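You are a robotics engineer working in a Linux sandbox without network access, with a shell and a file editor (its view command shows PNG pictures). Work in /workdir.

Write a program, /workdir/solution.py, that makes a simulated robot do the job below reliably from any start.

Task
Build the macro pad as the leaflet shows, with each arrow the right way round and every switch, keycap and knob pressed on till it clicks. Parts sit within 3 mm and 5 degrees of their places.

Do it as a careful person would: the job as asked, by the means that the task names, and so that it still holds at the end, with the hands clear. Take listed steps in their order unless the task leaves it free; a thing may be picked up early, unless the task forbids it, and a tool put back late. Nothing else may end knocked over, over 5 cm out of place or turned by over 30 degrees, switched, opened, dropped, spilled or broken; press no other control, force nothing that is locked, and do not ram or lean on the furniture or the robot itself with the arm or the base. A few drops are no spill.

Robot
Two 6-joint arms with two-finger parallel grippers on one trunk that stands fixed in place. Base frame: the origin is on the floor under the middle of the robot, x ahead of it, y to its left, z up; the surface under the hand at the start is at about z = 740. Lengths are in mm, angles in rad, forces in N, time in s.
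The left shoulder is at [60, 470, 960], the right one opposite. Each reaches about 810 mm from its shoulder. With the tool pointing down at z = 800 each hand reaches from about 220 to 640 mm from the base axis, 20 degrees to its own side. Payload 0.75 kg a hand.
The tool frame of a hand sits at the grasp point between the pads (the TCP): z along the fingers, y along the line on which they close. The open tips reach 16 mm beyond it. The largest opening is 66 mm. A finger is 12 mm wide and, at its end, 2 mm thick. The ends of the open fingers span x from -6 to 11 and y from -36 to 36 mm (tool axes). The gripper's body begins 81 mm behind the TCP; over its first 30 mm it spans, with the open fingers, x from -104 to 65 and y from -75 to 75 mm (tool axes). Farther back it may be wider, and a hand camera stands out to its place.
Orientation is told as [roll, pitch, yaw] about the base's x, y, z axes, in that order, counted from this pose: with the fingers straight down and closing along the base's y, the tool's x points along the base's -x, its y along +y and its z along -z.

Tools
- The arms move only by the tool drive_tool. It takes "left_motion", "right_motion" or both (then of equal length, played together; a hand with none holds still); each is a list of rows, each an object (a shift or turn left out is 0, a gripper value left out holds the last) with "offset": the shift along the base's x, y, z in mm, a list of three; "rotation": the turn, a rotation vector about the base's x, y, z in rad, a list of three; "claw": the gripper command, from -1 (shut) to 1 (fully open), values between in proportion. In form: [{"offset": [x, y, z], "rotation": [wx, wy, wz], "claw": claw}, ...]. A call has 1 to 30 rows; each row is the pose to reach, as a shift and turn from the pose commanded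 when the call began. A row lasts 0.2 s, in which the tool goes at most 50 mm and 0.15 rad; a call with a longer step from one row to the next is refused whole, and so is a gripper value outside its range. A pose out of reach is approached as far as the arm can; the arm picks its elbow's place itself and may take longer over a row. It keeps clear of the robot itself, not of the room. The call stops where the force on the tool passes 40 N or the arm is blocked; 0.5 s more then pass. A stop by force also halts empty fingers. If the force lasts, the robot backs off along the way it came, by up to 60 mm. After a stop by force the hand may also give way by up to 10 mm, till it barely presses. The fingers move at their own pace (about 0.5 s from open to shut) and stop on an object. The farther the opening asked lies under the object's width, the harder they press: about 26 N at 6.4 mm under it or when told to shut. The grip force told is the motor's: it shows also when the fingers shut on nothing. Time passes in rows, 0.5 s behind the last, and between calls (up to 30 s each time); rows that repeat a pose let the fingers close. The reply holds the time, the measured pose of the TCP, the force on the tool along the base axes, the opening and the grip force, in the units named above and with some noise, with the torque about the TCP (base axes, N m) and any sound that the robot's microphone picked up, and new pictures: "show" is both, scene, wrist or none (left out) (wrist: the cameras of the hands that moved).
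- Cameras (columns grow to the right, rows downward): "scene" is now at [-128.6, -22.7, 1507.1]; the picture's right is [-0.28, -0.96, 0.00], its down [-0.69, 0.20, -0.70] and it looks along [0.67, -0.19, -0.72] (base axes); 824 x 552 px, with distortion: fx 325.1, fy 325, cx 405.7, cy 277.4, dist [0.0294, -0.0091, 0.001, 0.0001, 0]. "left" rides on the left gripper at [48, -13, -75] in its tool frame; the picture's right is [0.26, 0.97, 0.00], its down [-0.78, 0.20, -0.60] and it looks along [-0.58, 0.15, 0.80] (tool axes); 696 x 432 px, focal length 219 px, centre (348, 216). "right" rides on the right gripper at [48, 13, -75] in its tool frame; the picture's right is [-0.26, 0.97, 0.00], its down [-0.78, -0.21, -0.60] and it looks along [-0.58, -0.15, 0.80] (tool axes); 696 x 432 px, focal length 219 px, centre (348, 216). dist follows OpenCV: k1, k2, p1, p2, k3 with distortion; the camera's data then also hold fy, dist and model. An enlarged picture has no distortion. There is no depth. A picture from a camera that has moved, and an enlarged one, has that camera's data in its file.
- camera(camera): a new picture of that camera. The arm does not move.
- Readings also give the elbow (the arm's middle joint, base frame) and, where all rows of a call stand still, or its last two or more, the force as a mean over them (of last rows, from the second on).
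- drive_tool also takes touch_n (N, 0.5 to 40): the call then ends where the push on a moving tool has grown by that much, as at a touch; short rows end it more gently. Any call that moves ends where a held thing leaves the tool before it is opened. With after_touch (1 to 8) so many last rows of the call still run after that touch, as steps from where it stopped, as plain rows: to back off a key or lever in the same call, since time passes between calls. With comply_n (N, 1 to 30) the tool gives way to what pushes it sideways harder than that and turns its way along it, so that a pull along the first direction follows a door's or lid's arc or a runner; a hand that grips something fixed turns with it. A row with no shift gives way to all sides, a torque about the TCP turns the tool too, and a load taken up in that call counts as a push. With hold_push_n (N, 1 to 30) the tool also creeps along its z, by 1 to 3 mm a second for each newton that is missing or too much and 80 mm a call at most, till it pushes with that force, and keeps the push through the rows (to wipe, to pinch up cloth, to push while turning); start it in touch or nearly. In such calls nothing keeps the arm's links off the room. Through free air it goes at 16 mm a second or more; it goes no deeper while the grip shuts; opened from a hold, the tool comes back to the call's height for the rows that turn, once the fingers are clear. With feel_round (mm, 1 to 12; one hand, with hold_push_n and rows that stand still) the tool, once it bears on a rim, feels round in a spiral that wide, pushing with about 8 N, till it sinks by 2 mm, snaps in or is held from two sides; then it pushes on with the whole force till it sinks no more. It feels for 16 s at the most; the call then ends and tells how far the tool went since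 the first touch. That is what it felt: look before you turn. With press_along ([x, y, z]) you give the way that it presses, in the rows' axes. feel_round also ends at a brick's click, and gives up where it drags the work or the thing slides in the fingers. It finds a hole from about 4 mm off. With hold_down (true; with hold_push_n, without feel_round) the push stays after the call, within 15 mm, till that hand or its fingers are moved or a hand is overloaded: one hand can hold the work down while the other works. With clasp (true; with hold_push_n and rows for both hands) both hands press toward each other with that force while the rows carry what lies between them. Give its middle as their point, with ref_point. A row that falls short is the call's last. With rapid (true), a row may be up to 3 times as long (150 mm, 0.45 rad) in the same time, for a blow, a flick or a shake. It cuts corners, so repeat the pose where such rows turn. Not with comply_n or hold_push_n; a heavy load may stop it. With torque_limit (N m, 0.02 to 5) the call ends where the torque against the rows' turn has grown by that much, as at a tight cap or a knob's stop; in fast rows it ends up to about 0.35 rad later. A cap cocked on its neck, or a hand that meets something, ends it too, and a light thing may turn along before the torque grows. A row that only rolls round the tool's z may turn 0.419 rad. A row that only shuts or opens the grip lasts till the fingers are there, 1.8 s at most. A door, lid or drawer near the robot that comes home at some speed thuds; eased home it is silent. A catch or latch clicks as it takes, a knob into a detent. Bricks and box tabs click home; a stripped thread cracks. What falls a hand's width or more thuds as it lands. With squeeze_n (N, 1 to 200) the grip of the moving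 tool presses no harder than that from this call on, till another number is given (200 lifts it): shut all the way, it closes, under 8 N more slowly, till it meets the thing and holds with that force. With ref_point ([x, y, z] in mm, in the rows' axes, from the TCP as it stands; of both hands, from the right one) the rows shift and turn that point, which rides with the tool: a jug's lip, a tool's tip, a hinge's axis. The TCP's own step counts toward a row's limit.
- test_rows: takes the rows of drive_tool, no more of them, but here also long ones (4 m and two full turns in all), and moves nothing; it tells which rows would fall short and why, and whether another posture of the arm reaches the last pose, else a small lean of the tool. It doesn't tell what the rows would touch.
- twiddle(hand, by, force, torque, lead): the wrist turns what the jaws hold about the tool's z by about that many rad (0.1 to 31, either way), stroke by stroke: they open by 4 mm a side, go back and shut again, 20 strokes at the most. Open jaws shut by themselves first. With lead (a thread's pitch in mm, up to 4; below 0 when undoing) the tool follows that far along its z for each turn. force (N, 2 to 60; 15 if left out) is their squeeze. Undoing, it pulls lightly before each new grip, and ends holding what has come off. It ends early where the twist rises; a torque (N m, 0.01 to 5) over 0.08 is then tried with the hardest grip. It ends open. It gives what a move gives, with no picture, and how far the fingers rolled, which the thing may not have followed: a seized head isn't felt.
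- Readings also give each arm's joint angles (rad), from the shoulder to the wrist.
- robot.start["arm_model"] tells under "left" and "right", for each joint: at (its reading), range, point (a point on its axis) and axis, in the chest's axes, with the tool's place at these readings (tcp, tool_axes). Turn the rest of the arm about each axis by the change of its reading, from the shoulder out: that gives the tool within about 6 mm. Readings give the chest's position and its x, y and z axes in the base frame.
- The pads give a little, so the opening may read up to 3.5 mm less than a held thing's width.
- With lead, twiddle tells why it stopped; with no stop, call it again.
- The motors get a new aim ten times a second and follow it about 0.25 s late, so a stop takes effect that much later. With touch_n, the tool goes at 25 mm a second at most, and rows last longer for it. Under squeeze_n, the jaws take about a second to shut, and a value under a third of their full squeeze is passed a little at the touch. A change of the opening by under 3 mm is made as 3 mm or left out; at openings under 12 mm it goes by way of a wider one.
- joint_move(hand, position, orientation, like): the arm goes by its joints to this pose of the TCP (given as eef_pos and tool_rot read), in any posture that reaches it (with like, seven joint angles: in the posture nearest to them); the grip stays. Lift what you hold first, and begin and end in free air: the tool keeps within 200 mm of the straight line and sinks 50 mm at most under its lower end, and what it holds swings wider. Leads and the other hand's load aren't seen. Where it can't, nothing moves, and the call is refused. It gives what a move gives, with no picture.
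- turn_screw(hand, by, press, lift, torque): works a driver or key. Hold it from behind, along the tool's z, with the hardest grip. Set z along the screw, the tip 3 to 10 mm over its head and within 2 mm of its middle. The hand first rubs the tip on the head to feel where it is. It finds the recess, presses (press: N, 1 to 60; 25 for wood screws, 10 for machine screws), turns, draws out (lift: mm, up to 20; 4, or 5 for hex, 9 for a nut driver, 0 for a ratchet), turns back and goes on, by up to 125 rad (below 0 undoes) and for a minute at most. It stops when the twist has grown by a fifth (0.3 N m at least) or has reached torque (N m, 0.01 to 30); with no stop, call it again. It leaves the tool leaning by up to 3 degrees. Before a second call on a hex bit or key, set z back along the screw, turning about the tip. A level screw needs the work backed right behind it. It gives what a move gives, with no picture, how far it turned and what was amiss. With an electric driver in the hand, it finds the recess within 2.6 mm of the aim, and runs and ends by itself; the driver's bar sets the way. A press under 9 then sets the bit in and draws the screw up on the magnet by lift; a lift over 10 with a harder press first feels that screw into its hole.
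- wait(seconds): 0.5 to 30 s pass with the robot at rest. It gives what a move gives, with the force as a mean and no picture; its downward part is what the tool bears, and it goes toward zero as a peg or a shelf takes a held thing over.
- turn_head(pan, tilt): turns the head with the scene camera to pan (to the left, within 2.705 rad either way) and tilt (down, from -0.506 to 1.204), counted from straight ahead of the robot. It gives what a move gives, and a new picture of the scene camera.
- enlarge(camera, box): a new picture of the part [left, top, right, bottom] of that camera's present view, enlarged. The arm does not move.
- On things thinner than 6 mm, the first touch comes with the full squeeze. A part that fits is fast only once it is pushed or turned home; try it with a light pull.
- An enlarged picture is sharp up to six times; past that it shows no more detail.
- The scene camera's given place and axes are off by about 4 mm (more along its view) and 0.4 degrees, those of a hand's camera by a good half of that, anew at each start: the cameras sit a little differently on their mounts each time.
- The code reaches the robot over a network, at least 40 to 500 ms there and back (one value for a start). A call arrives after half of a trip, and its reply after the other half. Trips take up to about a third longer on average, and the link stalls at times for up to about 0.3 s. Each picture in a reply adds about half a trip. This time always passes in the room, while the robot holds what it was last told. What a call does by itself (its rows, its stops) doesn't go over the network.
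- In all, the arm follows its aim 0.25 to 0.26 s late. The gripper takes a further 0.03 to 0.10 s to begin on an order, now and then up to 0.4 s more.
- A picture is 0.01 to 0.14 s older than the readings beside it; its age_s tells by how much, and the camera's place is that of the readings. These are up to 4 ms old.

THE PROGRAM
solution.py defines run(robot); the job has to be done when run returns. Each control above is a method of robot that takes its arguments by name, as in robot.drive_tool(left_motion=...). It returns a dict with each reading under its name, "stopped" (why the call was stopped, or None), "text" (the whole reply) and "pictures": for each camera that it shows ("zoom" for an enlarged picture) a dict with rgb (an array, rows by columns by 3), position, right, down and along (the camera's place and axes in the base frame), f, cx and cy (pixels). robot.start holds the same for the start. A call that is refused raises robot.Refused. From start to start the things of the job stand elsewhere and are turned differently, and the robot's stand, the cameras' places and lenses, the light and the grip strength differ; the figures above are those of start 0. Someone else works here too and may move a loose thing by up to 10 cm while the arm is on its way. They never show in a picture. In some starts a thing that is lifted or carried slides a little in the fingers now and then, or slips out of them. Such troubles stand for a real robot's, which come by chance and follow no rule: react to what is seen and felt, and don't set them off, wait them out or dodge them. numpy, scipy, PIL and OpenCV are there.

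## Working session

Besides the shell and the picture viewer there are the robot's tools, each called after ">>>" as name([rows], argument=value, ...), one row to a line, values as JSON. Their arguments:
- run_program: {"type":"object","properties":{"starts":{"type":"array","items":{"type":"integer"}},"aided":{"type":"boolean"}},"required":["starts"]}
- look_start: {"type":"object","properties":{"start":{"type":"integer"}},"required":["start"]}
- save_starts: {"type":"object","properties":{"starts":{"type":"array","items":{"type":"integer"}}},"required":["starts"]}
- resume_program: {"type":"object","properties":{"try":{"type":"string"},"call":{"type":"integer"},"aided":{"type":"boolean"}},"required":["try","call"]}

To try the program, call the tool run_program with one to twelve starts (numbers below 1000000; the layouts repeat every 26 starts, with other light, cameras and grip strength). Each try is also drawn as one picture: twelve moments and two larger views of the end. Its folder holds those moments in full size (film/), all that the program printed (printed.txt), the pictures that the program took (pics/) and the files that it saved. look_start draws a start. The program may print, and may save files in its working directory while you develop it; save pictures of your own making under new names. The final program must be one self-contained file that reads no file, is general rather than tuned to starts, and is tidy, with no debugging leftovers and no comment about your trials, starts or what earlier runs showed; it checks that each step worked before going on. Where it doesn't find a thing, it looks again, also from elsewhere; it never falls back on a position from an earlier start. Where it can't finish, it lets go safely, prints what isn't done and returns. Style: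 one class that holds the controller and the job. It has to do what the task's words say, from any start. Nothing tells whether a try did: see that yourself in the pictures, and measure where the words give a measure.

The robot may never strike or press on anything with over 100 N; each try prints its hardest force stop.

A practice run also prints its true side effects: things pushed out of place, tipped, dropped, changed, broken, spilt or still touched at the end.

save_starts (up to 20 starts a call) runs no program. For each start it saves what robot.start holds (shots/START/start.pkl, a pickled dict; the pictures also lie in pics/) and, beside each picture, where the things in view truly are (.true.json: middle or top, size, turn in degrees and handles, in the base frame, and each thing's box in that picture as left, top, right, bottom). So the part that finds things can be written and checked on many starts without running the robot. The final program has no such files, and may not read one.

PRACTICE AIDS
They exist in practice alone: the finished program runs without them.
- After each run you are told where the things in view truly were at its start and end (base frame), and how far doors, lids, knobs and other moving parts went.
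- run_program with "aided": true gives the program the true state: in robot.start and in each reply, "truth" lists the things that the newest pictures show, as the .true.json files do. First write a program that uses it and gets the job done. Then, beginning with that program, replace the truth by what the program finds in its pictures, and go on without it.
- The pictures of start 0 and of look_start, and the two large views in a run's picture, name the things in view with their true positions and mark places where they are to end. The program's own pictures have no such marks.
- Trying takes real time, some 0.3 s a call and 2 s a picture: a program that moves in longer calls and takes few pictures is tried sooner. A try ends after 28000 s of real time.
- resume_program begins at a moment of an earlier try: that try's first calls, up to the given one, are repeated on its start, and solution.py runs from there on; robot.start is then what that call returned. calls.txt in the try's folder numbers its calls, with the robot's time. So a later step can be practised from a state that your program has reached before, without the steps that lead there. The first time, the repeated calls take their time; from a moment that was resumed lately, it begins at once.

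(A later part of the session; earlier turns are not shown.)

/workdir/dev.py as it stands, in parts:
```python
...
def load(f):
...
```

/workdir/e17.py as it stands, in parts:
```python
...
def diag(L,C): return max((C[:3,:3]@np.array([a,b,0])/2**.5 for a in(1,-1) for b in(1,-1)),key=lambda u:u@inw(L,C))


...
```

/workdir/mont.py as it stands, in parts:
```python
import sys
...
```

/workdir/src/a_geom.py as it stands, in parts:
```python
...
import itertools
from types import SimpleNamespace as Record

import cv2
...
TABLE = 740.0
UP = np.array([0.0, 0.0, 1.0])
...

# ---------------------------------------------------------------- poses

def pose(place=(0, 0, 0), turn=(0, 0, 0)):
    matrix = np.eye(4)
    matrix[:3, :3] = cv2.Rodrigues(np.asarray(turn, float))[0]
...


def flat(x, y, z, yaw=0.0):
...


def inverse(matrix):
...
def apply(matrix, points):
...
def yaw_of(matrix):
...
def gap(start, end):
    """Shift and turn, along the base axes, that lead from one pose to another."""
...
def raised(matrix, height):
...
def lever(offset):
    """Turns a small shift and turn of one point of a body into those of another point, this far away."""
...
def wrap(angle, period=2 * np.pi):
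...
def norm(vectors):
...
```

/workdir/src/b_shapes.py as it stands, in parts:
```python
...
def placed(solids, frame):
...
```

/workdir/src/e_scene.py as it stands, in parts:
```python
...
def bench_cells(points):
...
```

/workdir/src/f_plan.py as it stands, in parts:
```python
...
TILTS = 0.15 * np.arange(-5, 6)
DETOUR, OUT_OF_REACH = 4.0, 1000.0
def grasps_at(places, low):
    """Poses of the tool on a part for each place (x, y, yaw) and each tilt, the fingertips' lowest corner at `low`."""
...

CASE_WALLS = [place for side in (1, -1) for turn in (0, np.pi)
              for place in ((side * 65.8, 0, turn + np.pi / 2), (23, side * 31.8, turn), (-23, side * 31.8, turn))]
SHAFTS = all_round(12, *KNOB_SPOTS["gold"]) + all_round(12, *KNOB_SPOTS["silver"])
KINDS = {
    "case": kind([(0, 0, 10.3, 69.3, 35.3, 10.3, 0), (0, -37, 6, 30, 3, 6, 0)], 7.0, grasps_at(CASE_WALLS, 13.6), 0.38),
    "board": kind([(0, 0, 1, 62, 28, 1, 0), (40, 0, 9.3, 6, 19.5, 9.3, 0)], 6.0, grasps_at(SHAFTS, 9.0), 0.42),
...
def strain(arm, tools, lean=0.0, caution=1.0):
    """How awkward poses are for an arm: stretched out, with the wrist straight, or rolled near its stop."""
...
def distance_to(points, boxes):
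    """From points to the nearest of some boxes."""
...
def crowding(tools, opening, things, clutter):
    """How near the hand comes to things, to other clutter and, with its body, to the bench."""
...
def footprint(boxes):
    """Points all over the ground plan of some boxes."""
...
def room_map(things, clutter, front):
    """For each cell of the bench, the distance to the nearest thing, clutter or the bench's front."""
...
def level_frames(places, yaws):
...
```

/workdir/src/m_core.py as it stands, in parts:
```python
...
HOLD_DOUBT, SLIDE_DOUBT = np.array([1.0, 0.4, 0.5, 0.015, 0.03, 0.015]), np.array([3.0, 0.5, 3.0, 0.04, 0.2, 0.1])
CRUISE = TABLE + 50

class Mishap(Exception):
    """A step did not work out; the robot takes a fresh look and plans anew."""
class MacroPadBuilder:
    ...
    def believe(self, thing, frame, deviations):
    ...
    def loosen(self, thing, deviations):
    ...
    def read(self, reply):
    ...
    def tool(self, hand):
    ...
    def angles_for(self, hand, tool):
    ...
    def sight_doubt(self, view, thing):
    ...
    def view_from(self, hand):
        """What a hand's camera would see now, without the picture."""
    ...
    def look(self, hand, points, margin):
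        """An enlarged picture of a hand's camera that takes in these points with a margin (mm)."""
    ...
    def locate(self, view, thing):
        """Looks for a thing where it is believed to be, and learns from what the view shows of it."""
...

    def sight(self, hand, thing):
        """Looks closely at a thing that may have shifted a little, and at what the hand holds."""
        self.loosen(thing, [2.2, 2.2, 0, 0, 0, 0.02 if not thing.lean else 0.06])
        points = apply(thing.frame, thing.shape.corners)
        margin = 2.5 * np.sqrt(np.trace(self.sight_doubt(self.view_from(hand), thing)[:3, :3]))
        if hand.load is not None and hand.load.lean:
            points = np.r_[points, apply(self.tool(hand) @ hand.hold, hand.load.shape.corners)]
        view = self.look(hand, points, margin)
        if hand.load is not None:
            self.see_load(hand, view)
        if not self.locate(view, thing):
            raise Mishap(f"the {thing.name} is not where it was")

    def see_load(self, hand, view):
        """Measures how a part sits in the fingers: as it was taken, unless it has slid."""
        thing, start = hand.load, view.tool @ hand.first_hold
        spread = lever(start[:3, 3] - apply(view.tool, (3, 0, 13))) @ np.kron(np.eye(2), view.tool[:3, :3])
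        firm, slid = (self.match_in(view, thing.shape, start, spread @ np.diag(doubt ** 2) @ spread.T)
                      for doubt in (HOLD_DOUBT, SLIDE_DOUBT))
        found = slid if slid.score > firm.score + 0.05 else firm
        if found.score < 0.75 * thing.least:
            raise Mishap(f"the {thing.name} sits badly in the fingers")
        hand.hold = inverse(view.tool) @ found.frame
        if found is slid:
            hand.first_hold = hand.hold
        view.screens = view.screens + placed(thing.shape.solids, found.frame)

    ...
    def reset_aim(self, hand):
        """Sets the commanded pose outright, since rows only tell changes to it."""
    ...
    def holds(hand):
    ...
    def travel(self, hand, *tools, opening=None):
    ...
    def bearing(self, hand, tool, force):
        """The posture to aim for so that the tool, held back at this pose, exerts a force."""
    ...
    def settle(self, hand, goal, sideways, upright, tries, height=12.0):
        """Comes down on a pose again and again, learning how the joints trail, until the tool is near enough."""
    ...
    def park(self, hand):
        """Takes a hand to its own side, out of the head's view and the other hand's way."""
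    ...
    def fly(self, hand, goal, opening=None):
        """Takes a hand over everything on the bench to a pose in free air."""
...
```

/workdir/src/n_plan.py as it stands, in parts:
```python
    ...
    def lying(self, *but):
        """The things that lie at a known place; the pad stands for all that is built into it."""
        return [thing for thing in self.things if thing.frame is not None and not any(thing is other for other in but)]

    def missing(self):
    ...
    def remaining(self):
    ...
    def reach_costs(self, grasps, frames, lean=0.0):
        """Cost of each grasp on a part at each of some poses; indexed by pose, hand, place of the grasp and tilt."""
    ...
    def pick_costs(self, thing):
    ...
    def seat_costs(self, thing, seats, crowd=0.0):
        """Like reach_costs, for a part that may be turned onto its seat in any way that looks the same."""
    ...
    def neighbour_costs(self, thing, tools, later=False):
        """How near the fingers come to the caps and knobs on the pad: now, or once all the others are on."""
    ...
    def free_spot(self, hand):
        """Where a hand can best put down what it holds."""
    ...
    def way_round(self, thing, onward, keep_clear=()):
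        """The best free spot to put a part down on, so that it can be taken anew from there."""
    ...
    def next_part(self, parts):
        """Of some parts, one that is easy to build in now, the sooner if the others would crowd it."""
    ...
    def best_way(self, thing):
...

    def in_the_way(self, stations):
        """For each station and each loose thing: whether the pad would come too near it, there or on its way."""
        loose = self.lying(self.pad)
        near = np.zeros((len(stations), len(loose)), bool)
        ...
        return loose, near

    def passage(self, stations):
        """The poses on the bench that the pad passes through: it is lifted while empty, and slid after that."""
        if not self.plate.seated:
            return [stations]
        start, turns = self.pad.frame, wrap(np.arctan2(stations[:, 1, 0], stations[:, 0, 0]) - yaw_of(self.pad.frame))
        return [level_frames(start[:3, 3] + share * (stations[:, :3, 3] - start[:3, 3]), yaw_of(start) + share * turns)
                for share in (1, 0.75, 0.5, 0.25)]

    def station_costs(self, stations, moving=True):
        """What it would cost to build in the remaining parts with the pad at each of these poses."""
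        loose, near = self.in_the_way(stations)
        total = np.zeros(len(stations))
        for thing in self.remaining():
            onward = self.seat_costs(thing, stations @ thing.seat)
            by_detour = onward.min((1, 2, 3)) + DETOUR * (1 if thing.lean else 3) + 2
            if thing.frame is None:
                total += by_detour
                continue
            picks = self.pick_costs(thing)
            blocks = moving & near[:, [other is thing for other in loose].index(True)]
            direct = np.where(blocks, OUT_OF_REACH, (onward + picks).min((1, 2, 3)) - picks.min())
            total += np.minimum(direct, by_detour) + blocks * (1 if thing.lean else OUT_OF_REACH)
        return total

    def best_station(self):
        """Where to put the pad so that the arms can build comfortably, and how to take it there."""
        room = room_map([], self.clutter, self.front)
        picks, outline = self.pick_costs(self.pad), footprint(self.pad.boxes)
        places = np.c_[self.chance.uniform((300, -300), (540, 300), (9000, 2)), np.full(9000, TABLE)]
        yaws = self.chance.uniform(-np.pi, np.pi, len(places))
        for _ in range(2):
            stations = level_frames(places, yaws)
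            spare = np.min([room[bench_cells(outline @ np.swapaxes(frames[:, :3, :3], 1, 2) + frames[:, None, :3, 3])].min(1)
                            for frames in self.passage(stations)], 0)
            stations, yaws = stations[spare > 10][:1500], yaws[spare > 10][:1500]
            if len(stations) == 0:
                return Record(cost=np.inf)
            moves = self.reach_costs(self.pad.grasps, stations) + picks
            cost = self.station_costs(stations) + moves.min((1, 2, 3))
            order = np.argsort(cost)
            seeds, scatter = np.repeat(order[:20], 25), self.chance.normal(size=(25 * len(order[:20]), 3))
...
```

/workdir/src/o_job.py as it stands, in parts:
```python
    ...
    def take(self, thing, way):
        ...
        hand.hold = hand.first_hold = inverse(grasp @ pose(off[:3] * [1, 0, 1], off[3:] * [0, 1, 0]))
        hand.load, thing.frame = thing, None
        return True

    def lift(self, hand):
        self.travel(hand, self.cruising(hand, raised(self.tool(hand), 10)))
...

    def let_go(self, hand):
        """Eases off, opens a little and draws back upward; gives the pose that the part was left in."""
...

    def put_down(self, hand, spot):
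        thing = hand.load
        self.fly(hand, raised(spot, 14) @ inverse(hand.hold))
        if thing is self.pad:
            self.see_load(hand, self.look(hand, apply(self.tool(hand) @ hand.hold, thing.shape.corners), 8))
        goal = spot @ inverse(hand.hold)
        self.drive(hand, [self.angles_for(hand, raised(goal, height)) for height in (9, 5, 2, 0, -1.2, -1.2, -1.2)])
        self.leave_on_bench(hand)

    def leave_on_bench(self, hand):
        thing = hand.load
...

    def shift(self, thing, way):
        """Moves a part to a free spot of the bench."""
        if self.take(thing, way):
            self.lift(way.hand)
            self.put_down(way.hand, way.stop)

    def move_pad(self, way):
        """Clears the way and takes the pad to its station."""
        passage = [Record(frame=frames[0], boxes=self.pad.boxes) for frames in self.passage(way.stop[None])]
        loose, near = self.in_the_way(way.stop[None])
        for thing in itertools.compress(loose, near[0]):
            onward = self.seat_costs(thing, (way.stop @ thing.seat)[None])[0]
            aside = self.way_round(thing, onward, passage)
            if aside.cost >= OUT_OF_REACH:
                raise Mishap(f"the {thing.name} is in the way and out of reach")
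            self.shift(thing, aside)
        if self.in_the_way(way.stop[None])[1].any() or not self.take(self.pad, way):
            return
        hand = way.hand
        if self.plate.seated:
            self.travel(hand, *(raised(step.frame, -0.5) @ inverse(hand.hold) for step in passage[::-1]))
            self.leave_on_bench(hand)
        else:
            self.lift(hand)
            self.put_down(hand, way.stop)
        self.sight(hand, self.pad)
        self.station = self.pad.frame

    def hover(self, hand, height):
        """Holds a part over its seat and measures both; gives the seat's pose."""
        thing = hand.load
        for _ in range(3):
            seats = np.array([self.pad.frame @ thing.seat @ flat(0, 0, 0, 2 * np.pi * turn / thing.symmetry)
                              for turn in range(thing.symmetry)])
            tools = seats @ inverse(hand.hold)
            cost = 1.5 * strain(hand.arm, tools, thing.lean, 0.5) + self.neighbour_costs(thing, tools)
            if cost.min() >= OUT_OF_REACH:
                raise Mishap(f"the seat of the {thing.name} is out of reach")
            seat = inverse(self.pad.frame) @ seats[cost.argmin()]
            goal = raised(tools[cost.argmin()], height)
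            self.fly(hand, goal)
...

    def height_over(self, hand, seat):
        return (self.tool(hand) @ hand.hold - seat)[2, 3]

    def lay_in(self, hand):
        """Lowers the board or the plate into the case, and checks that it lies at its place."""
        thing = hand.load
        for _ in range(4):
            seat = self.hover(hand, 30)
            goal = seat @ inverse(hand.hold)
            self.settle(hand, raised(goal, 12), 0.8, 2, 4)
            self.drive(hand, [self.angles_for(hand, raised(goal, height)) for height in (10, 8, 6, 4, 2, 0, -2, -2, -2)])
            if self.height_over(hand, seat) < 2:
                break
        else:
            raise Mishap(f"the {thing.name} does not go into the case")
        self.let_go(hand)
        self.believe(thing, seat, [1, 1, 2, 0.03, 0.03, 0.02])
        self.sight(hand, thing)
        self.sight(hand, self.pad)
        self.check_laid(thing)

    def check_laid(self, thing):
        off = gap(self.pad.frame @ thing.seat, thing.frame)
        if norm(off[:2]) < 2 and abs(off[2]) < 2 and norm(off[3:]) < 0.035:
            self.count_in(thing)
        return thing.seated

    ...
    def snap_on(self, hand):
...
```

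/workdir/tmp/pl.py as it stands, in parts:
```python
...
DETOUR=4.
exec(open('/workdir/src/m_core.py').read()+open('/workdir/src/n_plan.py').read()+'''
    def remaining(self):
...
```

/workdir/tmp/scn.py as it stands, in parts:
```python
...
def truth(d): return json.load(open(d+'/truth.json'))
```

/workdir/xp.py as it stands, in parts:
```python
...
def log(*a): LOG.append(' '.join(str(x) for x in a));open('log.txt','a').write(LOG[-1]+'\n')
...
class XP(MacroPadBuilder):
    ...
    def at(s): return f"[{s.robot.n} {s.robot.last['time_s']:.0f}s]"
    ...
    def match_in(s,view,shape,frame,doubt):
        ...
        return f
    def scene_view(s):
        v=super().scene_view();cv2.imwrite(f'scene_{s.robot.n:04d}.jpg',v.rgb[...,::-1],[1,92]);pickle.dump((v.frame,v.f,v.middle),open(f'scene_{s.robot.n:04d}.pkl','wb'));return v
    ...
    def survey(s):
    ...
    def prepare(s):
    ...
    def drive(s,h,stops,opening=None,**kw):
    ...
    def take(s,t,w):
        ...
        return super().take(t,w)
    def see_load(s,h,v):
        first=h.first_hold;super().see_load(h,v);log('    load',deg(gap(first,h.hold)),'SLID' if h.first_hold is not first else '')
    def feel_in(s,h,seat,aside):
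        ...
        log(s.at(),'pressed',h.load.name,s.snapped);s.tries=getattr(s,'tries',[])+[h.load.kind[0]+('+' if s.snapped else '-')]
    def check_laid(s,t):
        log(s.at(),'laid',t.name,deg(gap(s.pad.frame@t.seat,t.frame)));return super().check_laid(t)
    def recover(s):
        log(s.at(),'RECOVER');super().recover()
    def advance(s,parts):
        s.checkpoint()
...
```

View /workdir/tmp/m.png

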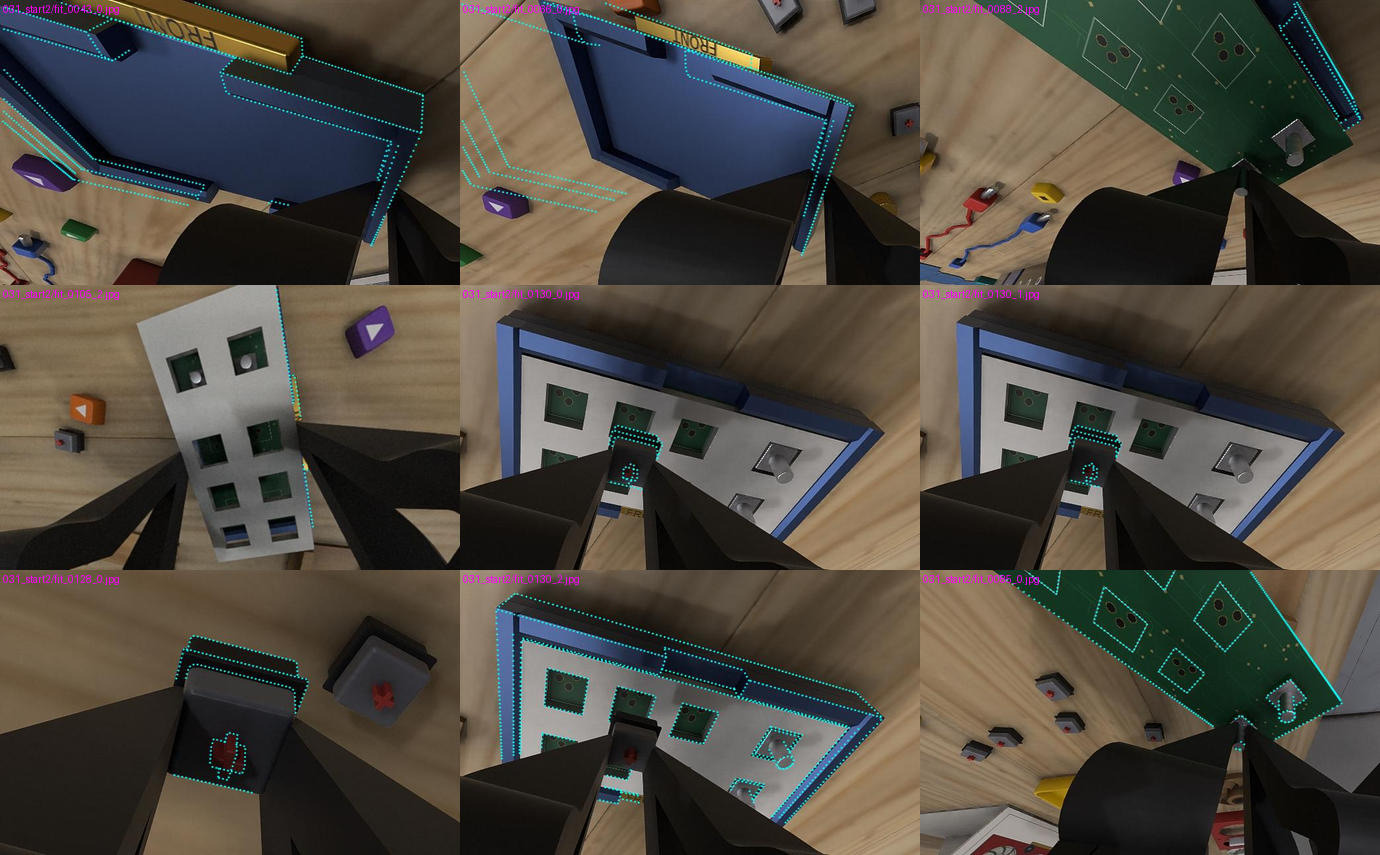

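```bash
cd /workdir && for n in 3 7; do echo == $n; grep -v adopt runs/031_start$n/log.txt | grep -v "None stops" | grep -A24 "take case" | cut -c1-170; done; grep -v "None stops" runs/031_start3/log.txt | sed -n '/take plate/,/laid plate/p' | cut -c1-150
```

```text
== 3
[26 54s] take case right 8 -0.15 cost 49.3 at [454. -54. 738.] 3 tilt 0 stop (array([411., -65.]), 88)
      drv 27 [-1.1 -0.2  0.8 -0.1 -0.3 -0.3] F [ 2.2 -0.6 -0.1] o 66.0
      drv 28 [-1.   0.3 -1.  -0.1 -0.1  0. ] F [0.  1.5 0.7] o 18.4
     fit 29 86 0.68 684 [-0.6  0.3  0.3 -0.  -0.1 -0.1] sd [2.3 2.3 0.9 0.3 0.3 1.2]
      drv 30 [-0.8 -1.7 -2.1 -0.4  0.1 -0.2] F [-0.4  0.7  0.7] o 18.4
      drv 31 [ 0.2  0.7  0.2  0.3 -0.1  0.3] F [-0.2  0.3  1.1] o 18.4
      drv 32 [ 0.3  0.2 -0.1  0.2 -0.   0. ] F [-0.9 -0.9  6.1] o 6.6
      drv 33 [-1.1 -2.4 -8.5 -0.9  1.1 -0. ] F [ 0.5  1.3 -6.1] o 6.6
     fit 34 86 0.32 573 [-1.   0.6 -1.4  0.   4.9  1.1] sd [1.2 0.6 1.  0.9 1.7 0.9]
     fit 34 86 0.38 580 [-1.1  0.1 -3.1 -1.7  6.   0.9] sd [ 5.6  2.1  5.6  2.4 11.4  5.7]
    load [ 1.5  0.2  3.   1.3  6.1 -1.2] SLID
      drv 35 [ 1.7 -5.2 -3.9 -0.3 -0.2  0.7] F [ 0.4 -1.5 -1.8] o 6.6
     fit 36 86 0.63 600 [ 0.7 -2.4 -4.3 -4.8 -1.  -0.8] sd [0.6 1.2 1.  1.7 0.9 0.9]
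     fit 36 86 0.67 596 [ 0.2 -2.6 -5.2 -5.4  0.  -0.4] sd [ 2.2  5.6  5.8 11.4  2.7  5.6]
    load [ 3.3 -0.9  3.5  1.4  4.7  0.5] 
      drv 37 [ 0.8 -2.3  0.4  0.1  0.2  0.2] F [-2.8 -4.9  6.5] o 6.6
      drv 38 [-2.1  0.8  0.2 -0.1  0.5  0.2] F [ 2.4  1.6 -1.6] o 14.6
      drv 39 [-0.2  2.3  3.8  0.3 -0.  -0.2] F [-0.1  0.7 -1.5] o 14.6
     fit 40 86 0.71 658 [ 0.4 -0.6 -1.5 -0.  -0.   0.1] sd [3.5 3.4 0.8 0.3 0.3 2.6]
[40 90s] take board left 7 -0.3 cost 1.3 at [497.  63. 751.] 92 tilt 1 stop None
      drv 41 [-0.4  1.5  3.3  0.3 -0.4  0.1] F [1.9 0.9 0.7] o 14.6
      drv 42 [-0.8 -0.   0.6  0.  -0.2 -0.3] F [ 0.5 -0.7  1.8] o 16.7
     fit 43 112 0.63 408 [-1.9  1.   0.5  0.  -0.1 -2.3] sd [2.3 2.3 1.  0.4 0.4 1.2]
      drv 44 [-1.5  0.5 -2.2  0.2  0.3 -0.1] F [-2.5  0.6  0.8] o 16.7
      drv 45 [ 0.8  0.1  1.2 -0.1 -0.1 -0.1] F [ 0.7 -0.3  0.8] o 16.7
== 7
[26 50s] take case left 4 -0.15 cost 38.4 at [472. 108. 738.] 170 tilt 0 stop (array([457., 120.]), 25)
      drv 27 [-1.9  0.4 -1.8  0.2  0.2  0.2] F [-1.1  1.6  0.7] o 18.1
     fit 28 86 0.64 764 [-0.3  0.3 -0.2 -0.1 -0.3  0. ] sd [2.3 2.3 0.9 0.4 0.3 1.2]
      drv 29 [-0.4 -0.6 -0.2 -0.2 -0.1  0. ] F [-0.3  0.   1.7] o 18.1
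      drv 30 [-0.3 -0.3 -0.5  0.1 -0.  -0. ] F [-3.2  2.   3.6] o 6.7
      drv 31 [ -6.4   7.4 -38.6   2.9   2.8   0.2] F [  5.6  -7.  -11.9] o 6.9
     fit 32 86 0.64 578 [-1.6 -0.4 -4.6 -2.9  4.9  0.4] sd [1.2 0.7 1.  0.9 1.7 0.9]
     fit 32 86 0.64 579 [-1.6 -0.4 -4.7 -2.9  4.9  0.4] sd [ 5.3  2.9  5.5  3.1 11.3  5.7]
    load [ 1.9 -0.9  4.4  3.7  4.3 -0.6] 
   !! 33 stopped in row 7 (left hand): the arm was blocked; the commanded pose is now the measured one stops so far: 1 stopped in row 7 (left hand): the arm was blocked; 
      drv 33 [0. 0. 0. 0. 0. 0.] F [ 0.9 -0.9 -4.5] o 6.7
[33 68s] MISHAP stopped in row 7 (left hand): the arm was blocked; the commanded pose is now the measured one
[33 68s] RECOVER
      drv 34 [ 4.  -2.6  3.4 -0.3 -0.4 -0. ] F [ 3.7 -2.6 -7.2] o 6.7
      drv 36 [-2.  -1.2  0.8 -0.   0.4 -0.2] F [ 2.1 -1.  -5.6] o 7.3
[43 76s] survey missing []
   !! 44 stopped in row 15 (left hand): the held thing left the tool; the commanded pose is now the measured one stops so far: 1 stopped in row 15 (left hand): the held t
      drv 44 [0. 0. 0. 0. 0. 0.] F [ 0.6 -1.2  0.1] o 0.0
[44 86s] RECOVER
      drv 45 [ 5.  -4.1 11.1 -0.9 -1.  -0.1] F [ 0.9 -0.4 -1.7] o 0.0
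      drv 47 [-0.4  1.3  2.  -0.  -0.5 -0.3] F [ 1.5 -0.4  0.6] o 0.0
[54 94s] survey missing ['case', 'switch']
[61 100s] survey missing ['case', 'switch']
[61 100s] MISHAP a part is not to be seen
[61 100s] RECOVER
[58 128s] take plate right 1 0.0 cost 0.8 at [ 329. -243.  753.] -101 tilt 0 stop None
      drv 59 [-0.3 -0.2  1.7 -0.  -0.4  0.3] F [ 2.3 -0.9  0.5] o 14.5
      drv 60 [-1.2  0.8 -0.1  0.1  0.2 -0.4] F [0.8 0.4 0.9] o 65.8
     fit 61 36 0.85 572 [ 0.2 -0.7 -0.4  0.2  0.2 -0.1] sd [2.3 2.3 1.  0.4 0.4 1.2]
      drv 62 [-1.3  0.4 -0.5 -0.2  0.1  0.3] F [-0.1 -0.6  1. ] o 65.8
      drv 63 [ 0.8  0.4  0.1  0.1 -0.2 -0.2] F [0.5 0.4 1.5] o 65.8
      drv 64 [ 1.  -0.4 -0.1 -0.  -0.3 -0.2] F [0.  0.  5.2] o 55.1
      drv 65 [ 1.1  1.   1.7  0.3 -0.2 -0.2] F [ 0.6 -0.8 -3.4] o 55.1
     fit 66 36 0.69 566 [-0.1 -0.1 -0.6  0.1  0.1  0.1] sd [0.4 1.  0.5 1.7 0.9 0.9]
     fit 66 36 0.69 567 [-0.1 -0.1 -0.6  0.1  0.1  0.1] sd [ 0.8  3.   3.  11.3  3.1  5.7]
    load [ 0.1  0.1  0.6 -0.1 -0.1 -0.1] 
      drv 68 [ 0.5 -0.6 -1.2 -0.  -0.1  0.1] F [0.7 0.3 0.6] o 55.1
     fit 69 36 0.72 617 [ 0.  -0.  -0.6  0.1 -0.3  0. ] sd [0.4 1.  0.5 1.7 0.9 0.9]
     fit 69 36 0.72 617 [ 0.  -0.1 -0.6  0.1 -0.2  0. ] sd [ 0.5  3.1  3.  11.5  2.3  5.7]
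    load [-0.   0.   0.6 -0.3  0.1 -0. ] 
     fit 69 198 0.64 137 [ 1.2 -0.5  0.2 -0.   0.1 -0.3] sd [2.4 2.4 0.8 0.3 0.3 1.2]
      drv 70 [-0.6 -0.6  0.5 -0.1  0.1 -0. ] F [ 0.2 -0.3  1. ] o 55.1
      drv 71 [ 0.2  0.7 -0.5  0.3 -0.1 -0.1] F [0.1 0.3 1.2] o 55.1
      drv 72 [ 0.3  0.9  6.6  0.4 -0.2 -0.2] F [-4.7 -5.4 14.3] o 55.1
      drv 73 [-0.6 -1.1 -2.1 -0.3  0.1  0.1] F [0.3 0.4 1.4] o 55.1
     fit 74 36 0.7 622 [ 0.1 -0.1 -0.6 -0.4 -0.2  0. ] sd [0.4 1.  0.5 1.7 0.9 0.9]
     fit 74 36 0.7 621 [ 0.1 -0.1 -0.6 -0.4 -0.2  0. ] sd [ 0.5  3.1  3.  11.5  2.3  5.7]
    load [-0.1  0.1  0.6 -0.2 -0.4 -0. ] 
     fit 74 198 0.65 135 [ 0.1  0.   0.  -0.   0.1 -0. ] sd [2.3 2.3 0.8 0.3 0.3 1.2]
      drv 75 [ 0.3  0.3  0.3  0.2 -0.   0.2] F [0.1 0.8 1.5] o 55.1
      drv 76 [ 0.1  0.4  6.6  0.2 -0.  -0. ] F [-4.8 -5.1 13. ] o 55.1
      drv 77 [-0.8 -0.1 -1.2  0.1  0.1  0.1] F [-0.6 -0.6  0.2] o 55.1
     fit 78 36 0.72 620 [ 0.1 -0.1 -0.6 -1.1 -0.2  0. ] sd [0.4 1.  0.5 1.7 0.9 0.9]
     fit 78 36 0.71 621 [ 0.1 -0.1 -0.7 -1.1 -0.2  0. ] sd [ 0.5  3.1  3.  11.5  2.3  5.7]
    load [-0.1  0.1  0.6 -0.3 -1.1 -0. ] 
     fit 78 198 0.64 138 [-0.2 -0.1  0.1 -0.   0.1  0. ] sd [2.3 2.3 0.7 0.3 0.3 1.2]
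      drv 79 [-0.1 -0.5 -0.3  0.2 -0.1  0.1] F [-0.2  0.5  1.1] o 55.1
      drv 80 [-0.1  0.   1.4  0.2 -0.1  0.2] F [-0.7 -1.   8.6] o 55.1
      drv 81 [ 0.1  0.  -0.5  0.1 -0.   0. ] F [ 3.6  2.7 -1.6] o 64.1
      drv 82 [ 1.8 -0.   1.2  0.1  0.1 -0.3] F [ 1.8  1.6 -1.3] o 64.1
     fit 83 36 0.87 551 [ 0.3 -0.  -0.2 -0.6  0.6  0.1] sd [2.7 2.7 2.1 1.7 1.7 1.6]
     fit 84 198 0.63 742 [ 0.1  0.1  0.3 -0.3  0.1  0.1] sd [2.3 2.3 0.7 0.3 0.3 1.2]
[84 185s] laid plate [ 0.2 -0.3 -0.5 -0.3  0.4  0. ]
```

```bash
cd /workdir && cat dev.py; python3 - <<'E'
import json
for l in open('runs/031_start2/truth.jsonl'):
    n,t=json.loads(l)
    if n in(124,128,130): 
        print(n,[ (k['name'],k.get('middle'),k.get('turn_deg',k.get('turn'))) for k in t if 'switch' in k['name'] or 'case' in k['name']] if isinstance(t,list) else str(t)[:900])
print(str(t)[:700])
E
```

```text
import json,glob,pickle,os,sys,numpy as np,cv2
from PIL import Image
from mont import mont
np.set_printoptions(precision=3,suppress=True,linewidth=170)
for _f in sorted(glob.glob('/workdir/src/[a-l]_*.py')): exec(compile(open(_f).read(),_f,'exec'))
def load(f):
    j=json.load(open(f[:-4]+'.json')); j['rgb']=np.array(Image.open(f).convert('RGB')); return view_of(j)
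def draw(view,shape,frame,img=None,col=(0,255,255),sp=5):
    img=view.rgb.copy() if img is None else img
    p=edge_points(view,shape,frame,sp)
    for u in project(view,apply(frame,p.local)): cv2.circle(img,(int(u[0]*16),int(u[1]*16)),12,col,-1,cv2.LINE_AA,4)
    return img
124 [('macro pad case', None, None), ('switch plate', None, None), ('key switch', None, None), ('key switch', None, None), ('key switch', None, None), ('key switch', None, None), ('key switch', None, None), ('key switch', None, None)]
128 [('macro pad case', None, None), ('switch plate', None, None), ('key switch', None, None), ('key switch', None, None), ('key switch', None, None), ('key switch', None, None), ('key switch', None, None), ('key switch', None, None)]
130 [('macro pad case', None, None), ('switch plate', None, None), ('key switch', None, None), ('key switch', None, None), ('key switch', None, None), ('key switch', None, None), ('key switch', None, None), ('key switch', None, None)]
[{'name': 'macro pad case', 'centre': [406.0, 16.0, 750.0], 'size': [139.0, 76.0, 21.0], 'yaw': 14.0, 'tilt': 0, 'foot_top_z': [740.0, 761.0]}, {'name': 'keypad circuit board', 'centre': [405.0, 19.0, 761.0], 'size': [124.0, 56.0, 19.0], 'yaw': 14.0, 'tilt': 0, 'foot_top_z': [752.0, 771.0]}, {'name': 'switch plate', 'centre': [405.0, 19.0, 756.0], 'size': [124.0, 56.0, 5.0], 'yaw': 14.0, 'tilt': 0, 'foot_top_z': [754.0, 759.0]}, {'name': 'key switch', 'centre': [407.0, 239.0, 748.0], 'size': [16.0, 16.0, 16.0], 'yaw': -100.0, 'tilt': 0, 'foot_top_z': [740.0, 755.0]}, {'name': 'red keycap', 'centre': [568.0, -48.0, 746.0], 'size': [18.0, 18.0, 11.0], 'yaw': -71.0, 'tilt': 0, 'foot_top_z': [74
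```

```bash
cd /workdir && cat > tmp/rel.py <<'E'
import sys;sys.path.insert(0,'/workdir')
from dev import *
NAMES={120:('key switch',7.7),67:('keycap',5.6),96:('keycap',5.6),68:('keycap',5.6),128:('knob',7.9)}
for run in sys.argv[1:]:
    T={};F={}
    for l in open(run+'/truth.jsonl'): n,t=json.loads(l);T[n]=t
    for l in open(run+'/fits.jsonl'): r=json.loads(l);F.setdefault(r[0],[]).append(r[1:])
    for n,fs in F.items():
        if len(fs)<2 or fs[-1][0]<200 or fs[0][0] not in NAMES or n not in T: continue
        pad=np.array(fs[-1][2]);c=[k for k in T[n] if k['name']=='switch plate']
        if not c: continue
        P=flat(*c[0]['centre'][:2],740,np.radians(c[0]['yaw']))
        for m,sc,fr,_ in fs[:-1]:
            name,h=NAMES[m];e=apply(inverse(pad)@np.array(fr),(0,0,h))
            ts=[apply(inverse(P),k['centre']) for k in T[n] if name in k['name']]
            if not ts: continue
            t=min(ts,key=lambda t:norm(t-e));print(run[-10:],n,name,round(sc,2),(e-t).round(1))
E
python3 tmp/rel.py runs/031_start2 runs/031_start3; python3 mont.py tmp/m.png 2 696 runs/031_start2/pics/*128_zoom.png runs/031_start2/fit_0128_0.jpg runs/031_start2/fit_0124_0.jpg runs/031_start2/fit_0145_0.jpg
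```

```text
031_start2 130 key switch 0.58 [0.  0.8 0.9]
031_start2 130 key switch 0.73 [ 0.3 -0.9 -2.1]
031_start2 147 key switch 0.6 [0.7 0.6 1.4]
031_start2 147 key switch 0.71 [ 1.1 -0.9 -1.1]
031_start3 102 key switch 0.59 [-0.2 -1.  -0.9]
031_start3 102 key switch 0.68 [-0.4 -2.  -2. ]
031_start3 124 key switch 0.6 [-1.7  0.1 -0.6]
031_start3 124 key switch 0.62 [-2.1  0.  -1. ]
```

View /workdir/tmp/m.png

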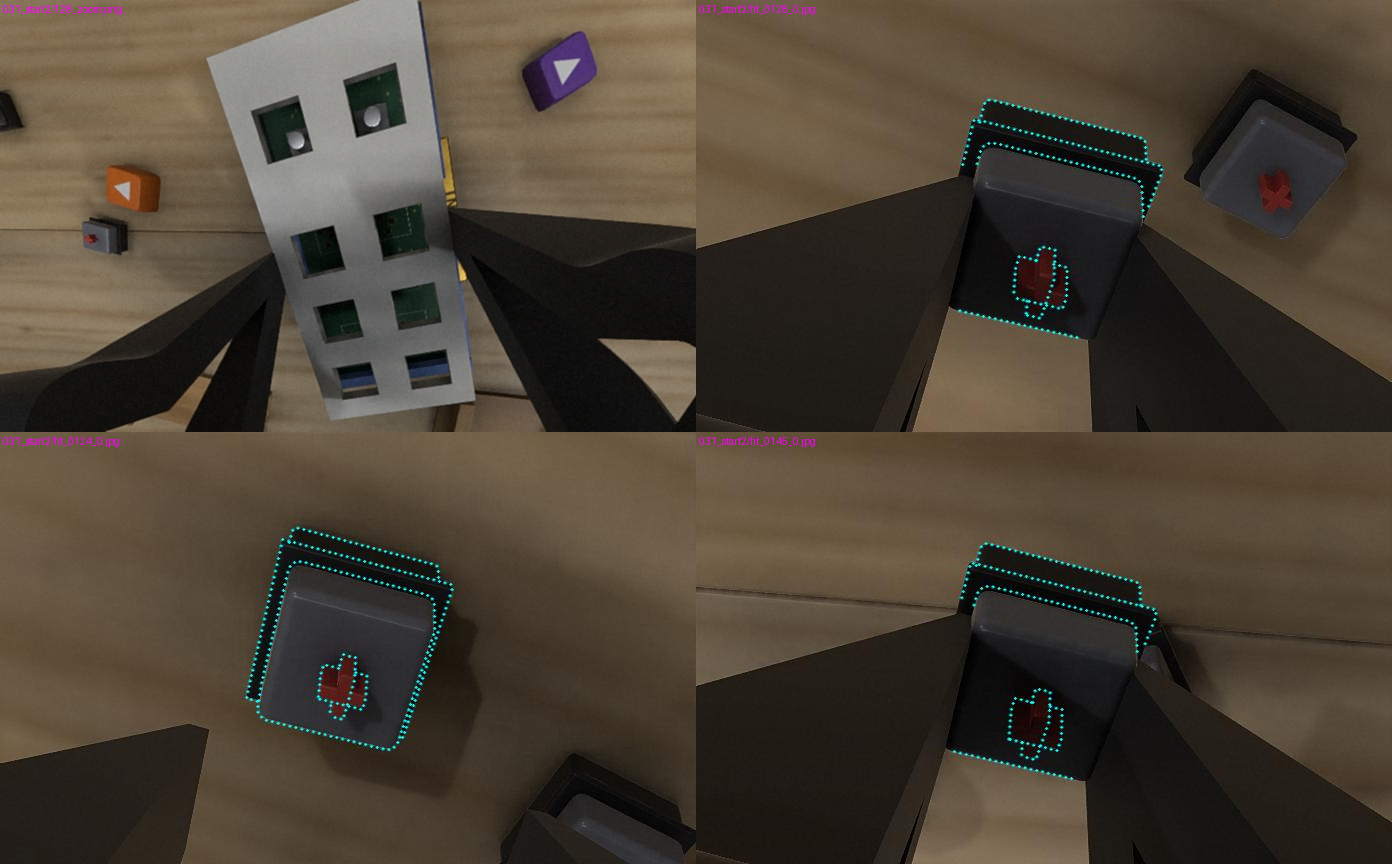

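```bash
cd /workdir
python3 - <<'E'
import re
def sub(path,a,b,n=1):
    s=open(path).read(); assert s.count(a)>=1,(path,a); open(path,'w').write(s.replace(a,b,n))
sub('src/f_plan.py','''CASE_WALLS = [place for side in (1, -1) for turn in (0, np.pi)
              for place in ((side * 65.8, 0, turn + np.pi / 2), (23, side * 31.8, turn), (-23, side * 31.8, turn))]''',
'''CASE_WALLS = [place for side in (1, -1) for turn in (0, np.pi)
              for place in ((side * 65.8, 0, turn + np.pi / 2), (-23, side * 31.8, turn))]''')
sub('src/f_plan.py','grasps_at(CASE_WALLS, 13.6)','grasps_at(CASE_WALLS, 14.4)')
s=open('src/m_core.py').read()
a=s.index('    def sight(self'); b=s.index('    def scene_view')
s=s[:a]+'''    def sight(self, hand, thing):
        """Looks closely at a thing that may have shifted a little."""
        self.loosen(thing, [2.2, 2.2, 0, 0, 0, 0.02 if not thing.lean else 0.06])
        margin = 2.5 * np.sqrt(np.trace(self.sight_doubt(self.view_from(hand), thing)[:3, :3]))
        view = self.look(hand, apply(thing.frame, thing.shape.corners), margin)
        if hand.load is not None:
            view.screens += placed(hand.load.shape.solids, view.tool @ hand.hold)
        if not self.locate(view, thing):
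            raise Mishap(f"the {thing.name} is not where it was")

    def see_load(self, hand):
        """Measures how a part sits in the fingers: as it was taken, unless it has slid."""
        thing = hand.load
        view = self.look(hand, apply(self.tool(hand) @ hand.hold, thing.shape.corners), 8)
        start = view.tool @ hand.first_hold
        spread = lever(start[:3, 3] - apply(view.tool, (3, 0, 13))) @ np.kron(np.eye(2), view.tool[:3, :3])
        firm, slid = (self.match_in(view, thing.shape, start, spread @ np.diag(doubt ** 2) @ spread.T)
                      for doubt in (HOLD_DOUBT, SLIDE_DOUBT))
        found = slid if slid.score > firm.score + 0.06 else firm
        if found.score < 0.75 * thing.least:
            raise Mishap(f"the {thing.name} sits badly in the fingers")
        hand.hold = inverse(view.tool) @ found.frame
        if found is slid:
            hand.first_hold = hand.hold

'''+s[b:]
open('src/m_core.py','w').write(s)

s=open('src/n_plan.py').read()
a=s.index('    def in_the_way')
s=s[:a]+'''    def passage(self, stations):
        """The poses that the pad slides through on its way to each of some stations."""
        start, turns = self.pad.frame, wrap(np.arctan2(stations[:, 1, 0], stations[:, 0, 0]) - yaw_of(self.pad.frame))
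        return [level_frames(start[:3, 3] + share * (stations[:, :3, 3] - start[:3, 3]), yaw_of(start) + share * turns)
                for share in np.linspace(0, 1, 9)]

    def in_the_way(self, stations):
        """For each station and each loose thing: whether the pad would come too near it, there or on its way."""
        loose, passage = self.lying(self.pad), self.passage(stations)
        near = np.zeros((len(stations), len(loose)), bool)
        for index, thing in enumerate(loose):
            points = apply(thing.frame, footprint(thing.boxes)) * [1, 1, 0] + TABLE * UP
            clear = [distance_to((points - frames[:, None, :3, 3]) @ frames[:, :3, :3], self.pad.boxes[:2]).min(1)
                     for frames in passage]
            near[:, index] = np.min(clear, 0) < np.minimum(clear[0] - 1, 14)
        return loose, near

    def station_costs(self, stations):
        """What it would cost to build in the remaining parts with the pad at each of these poses."""
        loose, near = self.in_the_way(stations)
        total = np.zeros(len(stations))
        for thing in self.remaining():
            onward = self.seat_costs(thing, stations @ thing.seat)
            by_detour = onward.min((1, 2, 3)) + DETOUR * (1 if thing.lean else 3) + 2
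            if thing.frame is None:
                total += by_detour
                continue
            picks = self.pick_costs(thing)
            blocks = near[:, [other is thing for other in loose].index(True)]
            direct = np.where(blocks, OUT_OF_REACH, (onward + picks).min((1, 2, 3)) - picks.min())
            total += np.minimum(direct, by_detour) + blocks * (1 if thing.lean else OUT_OF_REACH)
        return total

    def slide_costs(self, stations):
        """Cost of each grasp for sliding the pad to each of some stations."""
        on_the_way = np.max([self.reach_costs(self.pad.grasps, frames) for frames in self.passage(stations)], 0)
        at_the_end = crowding(stations[:, None, None] @ self.pad.grasps, self.pad.width + 8, [], self.clutter)
        off_centre = norm(self.pad.grasps[:, len(TILTS) // 2, :2, 3])[:, None] / 15
        return self.pick_costs(self.pad) + on_the_way + at_the_end[:, None] + off_centre

    def best_station(self):
        """Where to slide the pad so that the arms can build comfortably, and how to hold it for that."""
        room, outline = room_map([], self.clutter, self.front), footprint(self.pad.boxes[:2])
        places = np.c_[self.chance.uniform((300, -300), (540, 300), (9000, 2)), np.full(9000, TABLE)]
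        yaws = self.chance.uniform(-np.pi, np.pi, len(places))
        for _ in range(2):
            stations = level_frames(places, yaws)
            spare = [room[bench_cells(outline @ np.swapaxes(frames[:, :3, :3], 1, 2) + frames[:, None, :3, 3])].min(1)
                     for frames in self.passage(stations)]
            stations = stations[(np.min(spare, 0) >= np.minimum(spare[0] - 2, 10)) & (spare[-1] > 10)][:1200]
            if len(stations) == 0:
                return Record(cost=np.inf)
            cost = self.station_costs(stations)
            stations, cost = stations[np.argsort(cost)[:120]], np.sort(cost)[:120]
            slides = self.slide_costs(stations)
            cost += slides.min((1, 2, 3))
            seeds = np.repeat(stations[np.argsort(cost)[:20]], 20, 0)
            scatter = self.chance.normal(size=(len(seeds), 3)) * (np.arange(len(seeds)) % 20 > 0)[:, None]
            places, yaws = seeds[:, :3, 3] + scatter * [8, 8, 0], np.arctan2(seeds[:, 1, 0], seeds[:, 0, 0]) + 0.12 * scatter[:, 2]
        best = cost.argmin()
        side, place, tilt = np.unravel_index(slides[best].argmin(), slides[best].shape)
        return Record(cost=cost[best] + DETOUR, hand=self.hands[side], grasp=(place, tilt), stop=stations[best])
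'''
open('src/n_plan.py','w').write(s)

s=open('src/o_job.py').read()
a=s.index('    def lift(self'); b=s.index('    def let_go')
s=s[:a]+s[b:]
a=s.index('    def put_down'); b=s.index('    def leave_on_bench')
s=s[:a]+'''    def put_down(self, hand, spot):
        self.fly(hand, raised(spot, 16) @ inverse(hand.hold))
        self.see_load(hand)
        goal = spot @ inverse(hand.hold)
        self.drive(hand, [self.angles_for(hand, raised(goal, height)) for height in (12, 8, 5, 2, 0, -1.2, -1.2, -1.2)])
        self.leave_on_bench(hand)

'''+s[b:]
a=s.index('    def shift'); b=s.index('    def height_over')
s=s[:a]+'''    def shift(self, thing, way):
        """Moves a part to a free spot of the bench."""
        if self.take(thing, way):
            self.put_down(way.hand, way.stop)

    def move_pad(self, way):
        """Clears the way and slides the pad to its station, leaning on it as hard as the bench holds it back."""
        passage = [Record(frame=frames[0], boxes=self.pad.boxes[:2]) for frames in self.passage(way.stop[None])]
        loose, near = self.in_the_way(way.stop[None])
        for thing in itertools.compress(loose, near[0]):
            onward = self.seat_costs(thing, (way.stop @ thing.seat)[None])[0]
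            aside = self.way_round(thing, onward, passage)
            if aside.cost >= OUT_OF_REACH:
                raise Mishap(f"the {thing.name} is in the way and out of reach")
            self.shift(thing, aside)
        if self.in_the_way(way.stop[None])[1].any() or not self.take(self.pad, way):
            return
        hand, shift = way.hand, gap(passage[0].frame, way.stop)
        pull = SLIDING_FORCE * shift[:3] / norm(shift * [1, 1, 0, 0, 0, 40])
        stops = [self.bearing(hand, step.frame @ inverse(hand.hold), pull) for step in passage[1:]]
        self.drive(hand, stops + stops[-1:] * 2, pace=12)
        self.leave_on_bench(hand)
        self.loosen(self.pad, [5, 5, 0, 0, 0, 0.1])
        self.sight(hand, self.pad)
        self.station = self.pad.frame

    def seat_for(self, hand):
        """The pose on its seat that suits a held part best, in the pad's frame, and what it costs."""
        thing = hand.load
        seats = np.array([thing.seat @ flat(0, 0, 0, 2 * np.pi * turn / thing.symmetry) for turn in range(thing.symmetry)])
        tools = self.pad.frame @ seats @ inverse(hand.hold)
        cost = 1.5 * strain(hand.arm, tools, thing.lean, 0.5) + self.neighbour_costs(thing, tools)
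        return seats[cost.argmin()], cost.min()

    def hover(self, hand, height):
        """Holds a part over its seat and measures both; gives the seat's pose."""
        for _ in range(3):
            seat, cost = self.seat_for(hand)
            if cost >= OUT_OF_REACH:
                raise Mishap(f"the seat of the {hand.load.name} is out of reach")
            goal = raised(self.pad.frame @ seat, height) @ inverse(hand.hold)
            self.fly(hand, goal)
            self.see_load(hand)
            self.sight(hand, self.pad)
            change = gap(goal, raised(self.pad.frame @ seat, height) @ inverse(hand.hold))
            if norm(change[:3]) < 7 and norm(change[3:]) < 0.1:
                break
        return self.pad.frame @ seat

'''+s[b:]
a=s.index('    def lay_in'); b=s.index('    def check_laid')
s=s[:a]+'''    def lay_in(self, hand):
        """Lowers the board or the plate into the case, wiggling it if it catches, and checks that it lies at its place."""
        thing = hand.load
        for _ in range(4):
            self.settle(hand, raised(self.hover(hand, 30), 12) @ inverse(hand.hold), 1.6, 2.2, 3)
            self.sight(hand, self.pad)
            seat = self.pad.frame @ thing.seat
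            self.settle(hand, raised(seat, 10) @ inverse(hand.hold), 0.8, 2, 4)
            self.lead(hand, [raised(seat, height) for height in (8, 6, 4, 2, 0, -1, -1, -1)])
            if self.height_over(hand, seat) > 2:
                self.lead(hand, [seat @ flat(1.6 * np.cos(step), 1.6 * np.sin(step), 6 - 0.3 * step, 0.025 * np.sin(1.6 * step))
                                 for step in range(22)] + [raised(seat, -2)] * 3)
            if self.height_over(hand, seat) < 2:
                break
        else:
            raise Mishap(f"the {thing.name} does not go into the case")
        self.let_go(hand)
        self.believe(thing, seat, [1, 1, 2, 0.03, 0.03, 0.02])
        self.sight(hand, thing)
        self.sight(hand, self.pad)
        self.check_laid(thing)

'''+s[b:]
s=s.replace('''    def height_over(self''','''    def lead(self, hand, frames):
        """Leads the held part through some poses."""
        self.drive(hand, [self.angles_for(hand, frame @ inverse(hand.hold)) for frame in frames])

    def height_over(self''')
s=s.replace('''        goal = spot @ inverse(hand.hold)
        self.drive(hand, [self.angles_for(hand, raised(goal, height)) for height in (12, 8, 5, 2, 0, -1.2, -1.2, -1.2)])
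''','''        self.lead(hand, [raised(spot, height) for height in (12, 8, 5, 2, 0, -1.2, -1.2, -1.2)])
''')
a=s.index('    def advance')
s=s[:a]+'''    def build_in(self, hand):
        thing = hand.load
        if thing.lean:
            self.snap_on(hand)
        else:
            self.lay_in(hand)
        if thing is self.plate or thing is self.board and self.missing():
            self.survey()

    def advance(self, parts):
        """Does the next thing that brings one of these parts nearer to its seat."""
        if self.pad.frame is None or all(thing.frame is None for thing in parts):
            self.survey()
            if self.pad.frame is None or all(thing.frame is None for thing in parts):
                raise Mishap("a part is not to be seen")
        thing = self.next_part([thing for thing in parts if thing.frame is not None])
        way = self.best_way(thing)
        unsettled = self.station is None or norm(gap(self.station, self.pad.frame) * [1, 1, 0, 0, 0, 120]) > 15
        if unsettled and (thing.lean or way.stop is not None or way.cost > 1.5 * DETOUR):
            slide = self.best_station()
            if slide.cost < self.station_costs(self.pad.frame[None])[0]:
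                return self.move_pad(slide)
            self.station = self.pad.frame
        if way.cost >= OUT_OF_REACH:
            self.station = None
            raise Mishap(f"the {thing.name} is out of reach")
        if way.stop is not None:
            self.shift(thing, way)
        elif self.take(thing, way):
            self.build_in(way.hand)
            if thing is self.plate:
                self.station = None

    def recover(self, parts):
        """Draws the hands back, takes a fresh look, and goes on with what a hand still holds."""
        for hand in self.hands:
            if hand.load is self.pad:
                self.let_go(hand)
            if hand.load is not None and not self.holds(hand):
                hand.load = None
            if not hand.parked:
                self.travel(hand, self.tool(hand), raised(self.tool(hand), 30))
                self.reset_aim(hand)
        self.survey()
        for hand in self.hands:
            if hand.load is not None:
                hand.setbacks += 1
                if hand.setbacks == 1 and hand.load in parts and self.pad.frame is not None and self.seat_for(hand)[1] < 15:
                    self.build_in(hand)
                else:
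                    self.put_down(hand, self.free_spot(hand))

    def run(self):
        mishaps, ready, upset = 0, False, False
        while self.remaining() and mishaps < 12:
            parts = next(parts for parts in ([thing for thing in step if not thing.seated] for step in self.steps) if parts)
            try:
                if upset:
                    self.recover(parts)
                    upset = False
                elif not ready:
                    self.prepare()
                    ready = True
                else:
                    self.advance(parts)
            except (Mishap, self.robot.Refused) as mishap:
                print(f"Trouble: {mishap}")
                mishaps, upset = mishaps + 1, True
        for hand in self.hands:
            self.park(hand)
        if self.remaining():
            print("Not built in:", ", ".join(thing.name for thing in self.remaining()))
'''
s=s.replace("hand.load, thing.frame = thing, None\n        return True","hand.load, hand.setbacks, thing.frame = thing, 0, None\n        return True")
open('src/o_job.py','w').write(s)
sub('src/m_core.py','CRUISE = TABLE + 50','CRUISE, SLIDING_FORCE = TABLE + 50, 2.0')
sub('src/a_geom.py','from types import SimpleNamespace as Record\n','')
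sub('src/a_geom.py','''

# ---------------------------------------------------------------- poses
''','''

class Record:
    """Some named values."""

    def __init__(self, **values):
        vars(self).update(values)


# ---------------------------------------------------------------- poses
''')
sub('src/n_plan.py','thing.frame is not None and not any(thing is other for other in but)','thing.frame is not None and thing not in but')
sub('src/n_plan.py','[other is thing for other in loose].index(True)','loose.index(thing)')
sub('xp.py','''    def see_load(s,h,v):
        first=h.first_hold;super().see_load(h,v)''','''    def see_load(s,h):
        first=h.first_hold;super().see_load(h)''')
sub('xp.py','''    def recover(s):
        log(s.at(),'RECOVER');super().recover()''','''    def recover(s,parts):
        log(s.at(),'RECOVER')
        try: return super().recover(parts)
        except Mishap as m: log(s.at(),'MISHAP',m);raise
    def best_station(s):
        t=time.process_time();w=super().best_station();log(s.at(),'station',round(w.cost,1),'stay',s.station_costs(s.pad.frame[None]).round(1),'pad',s.pad.frame[:2,3].round(),round(np.degrees(yaw_of(s.pad.frame))),'cpu',round(time.process_time()-t));return w''')
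E
grep -n "pickle" xp.py
```

```text
3:import pickle, base64, time, json
23:        r=s.robot;s.robot=None;s.calls=r.n;pickle.dump(s.__dict__,open(f'ck_{r.n:04d}.ck','wb'));s.robot=r
34:        v=super().scene_view();cv2.imwrite(f'scene_{s.robot.n:04d}.jpg',v.rgb[...,::-1],[1,92]);pickle.dump((v.frame,v.f,v.middle),open(f'scene_{s.robot.n:04d}.pkl','wb'));return v
80:        if robot.start['time_s']>0: s.__dict__=pickle.loads(base64.b64decode(blob));s.robot=Spy(robot,s.calls);s.read(robot.start);s.prepare=lambda:None;s.checkpoint=lambda:None
```

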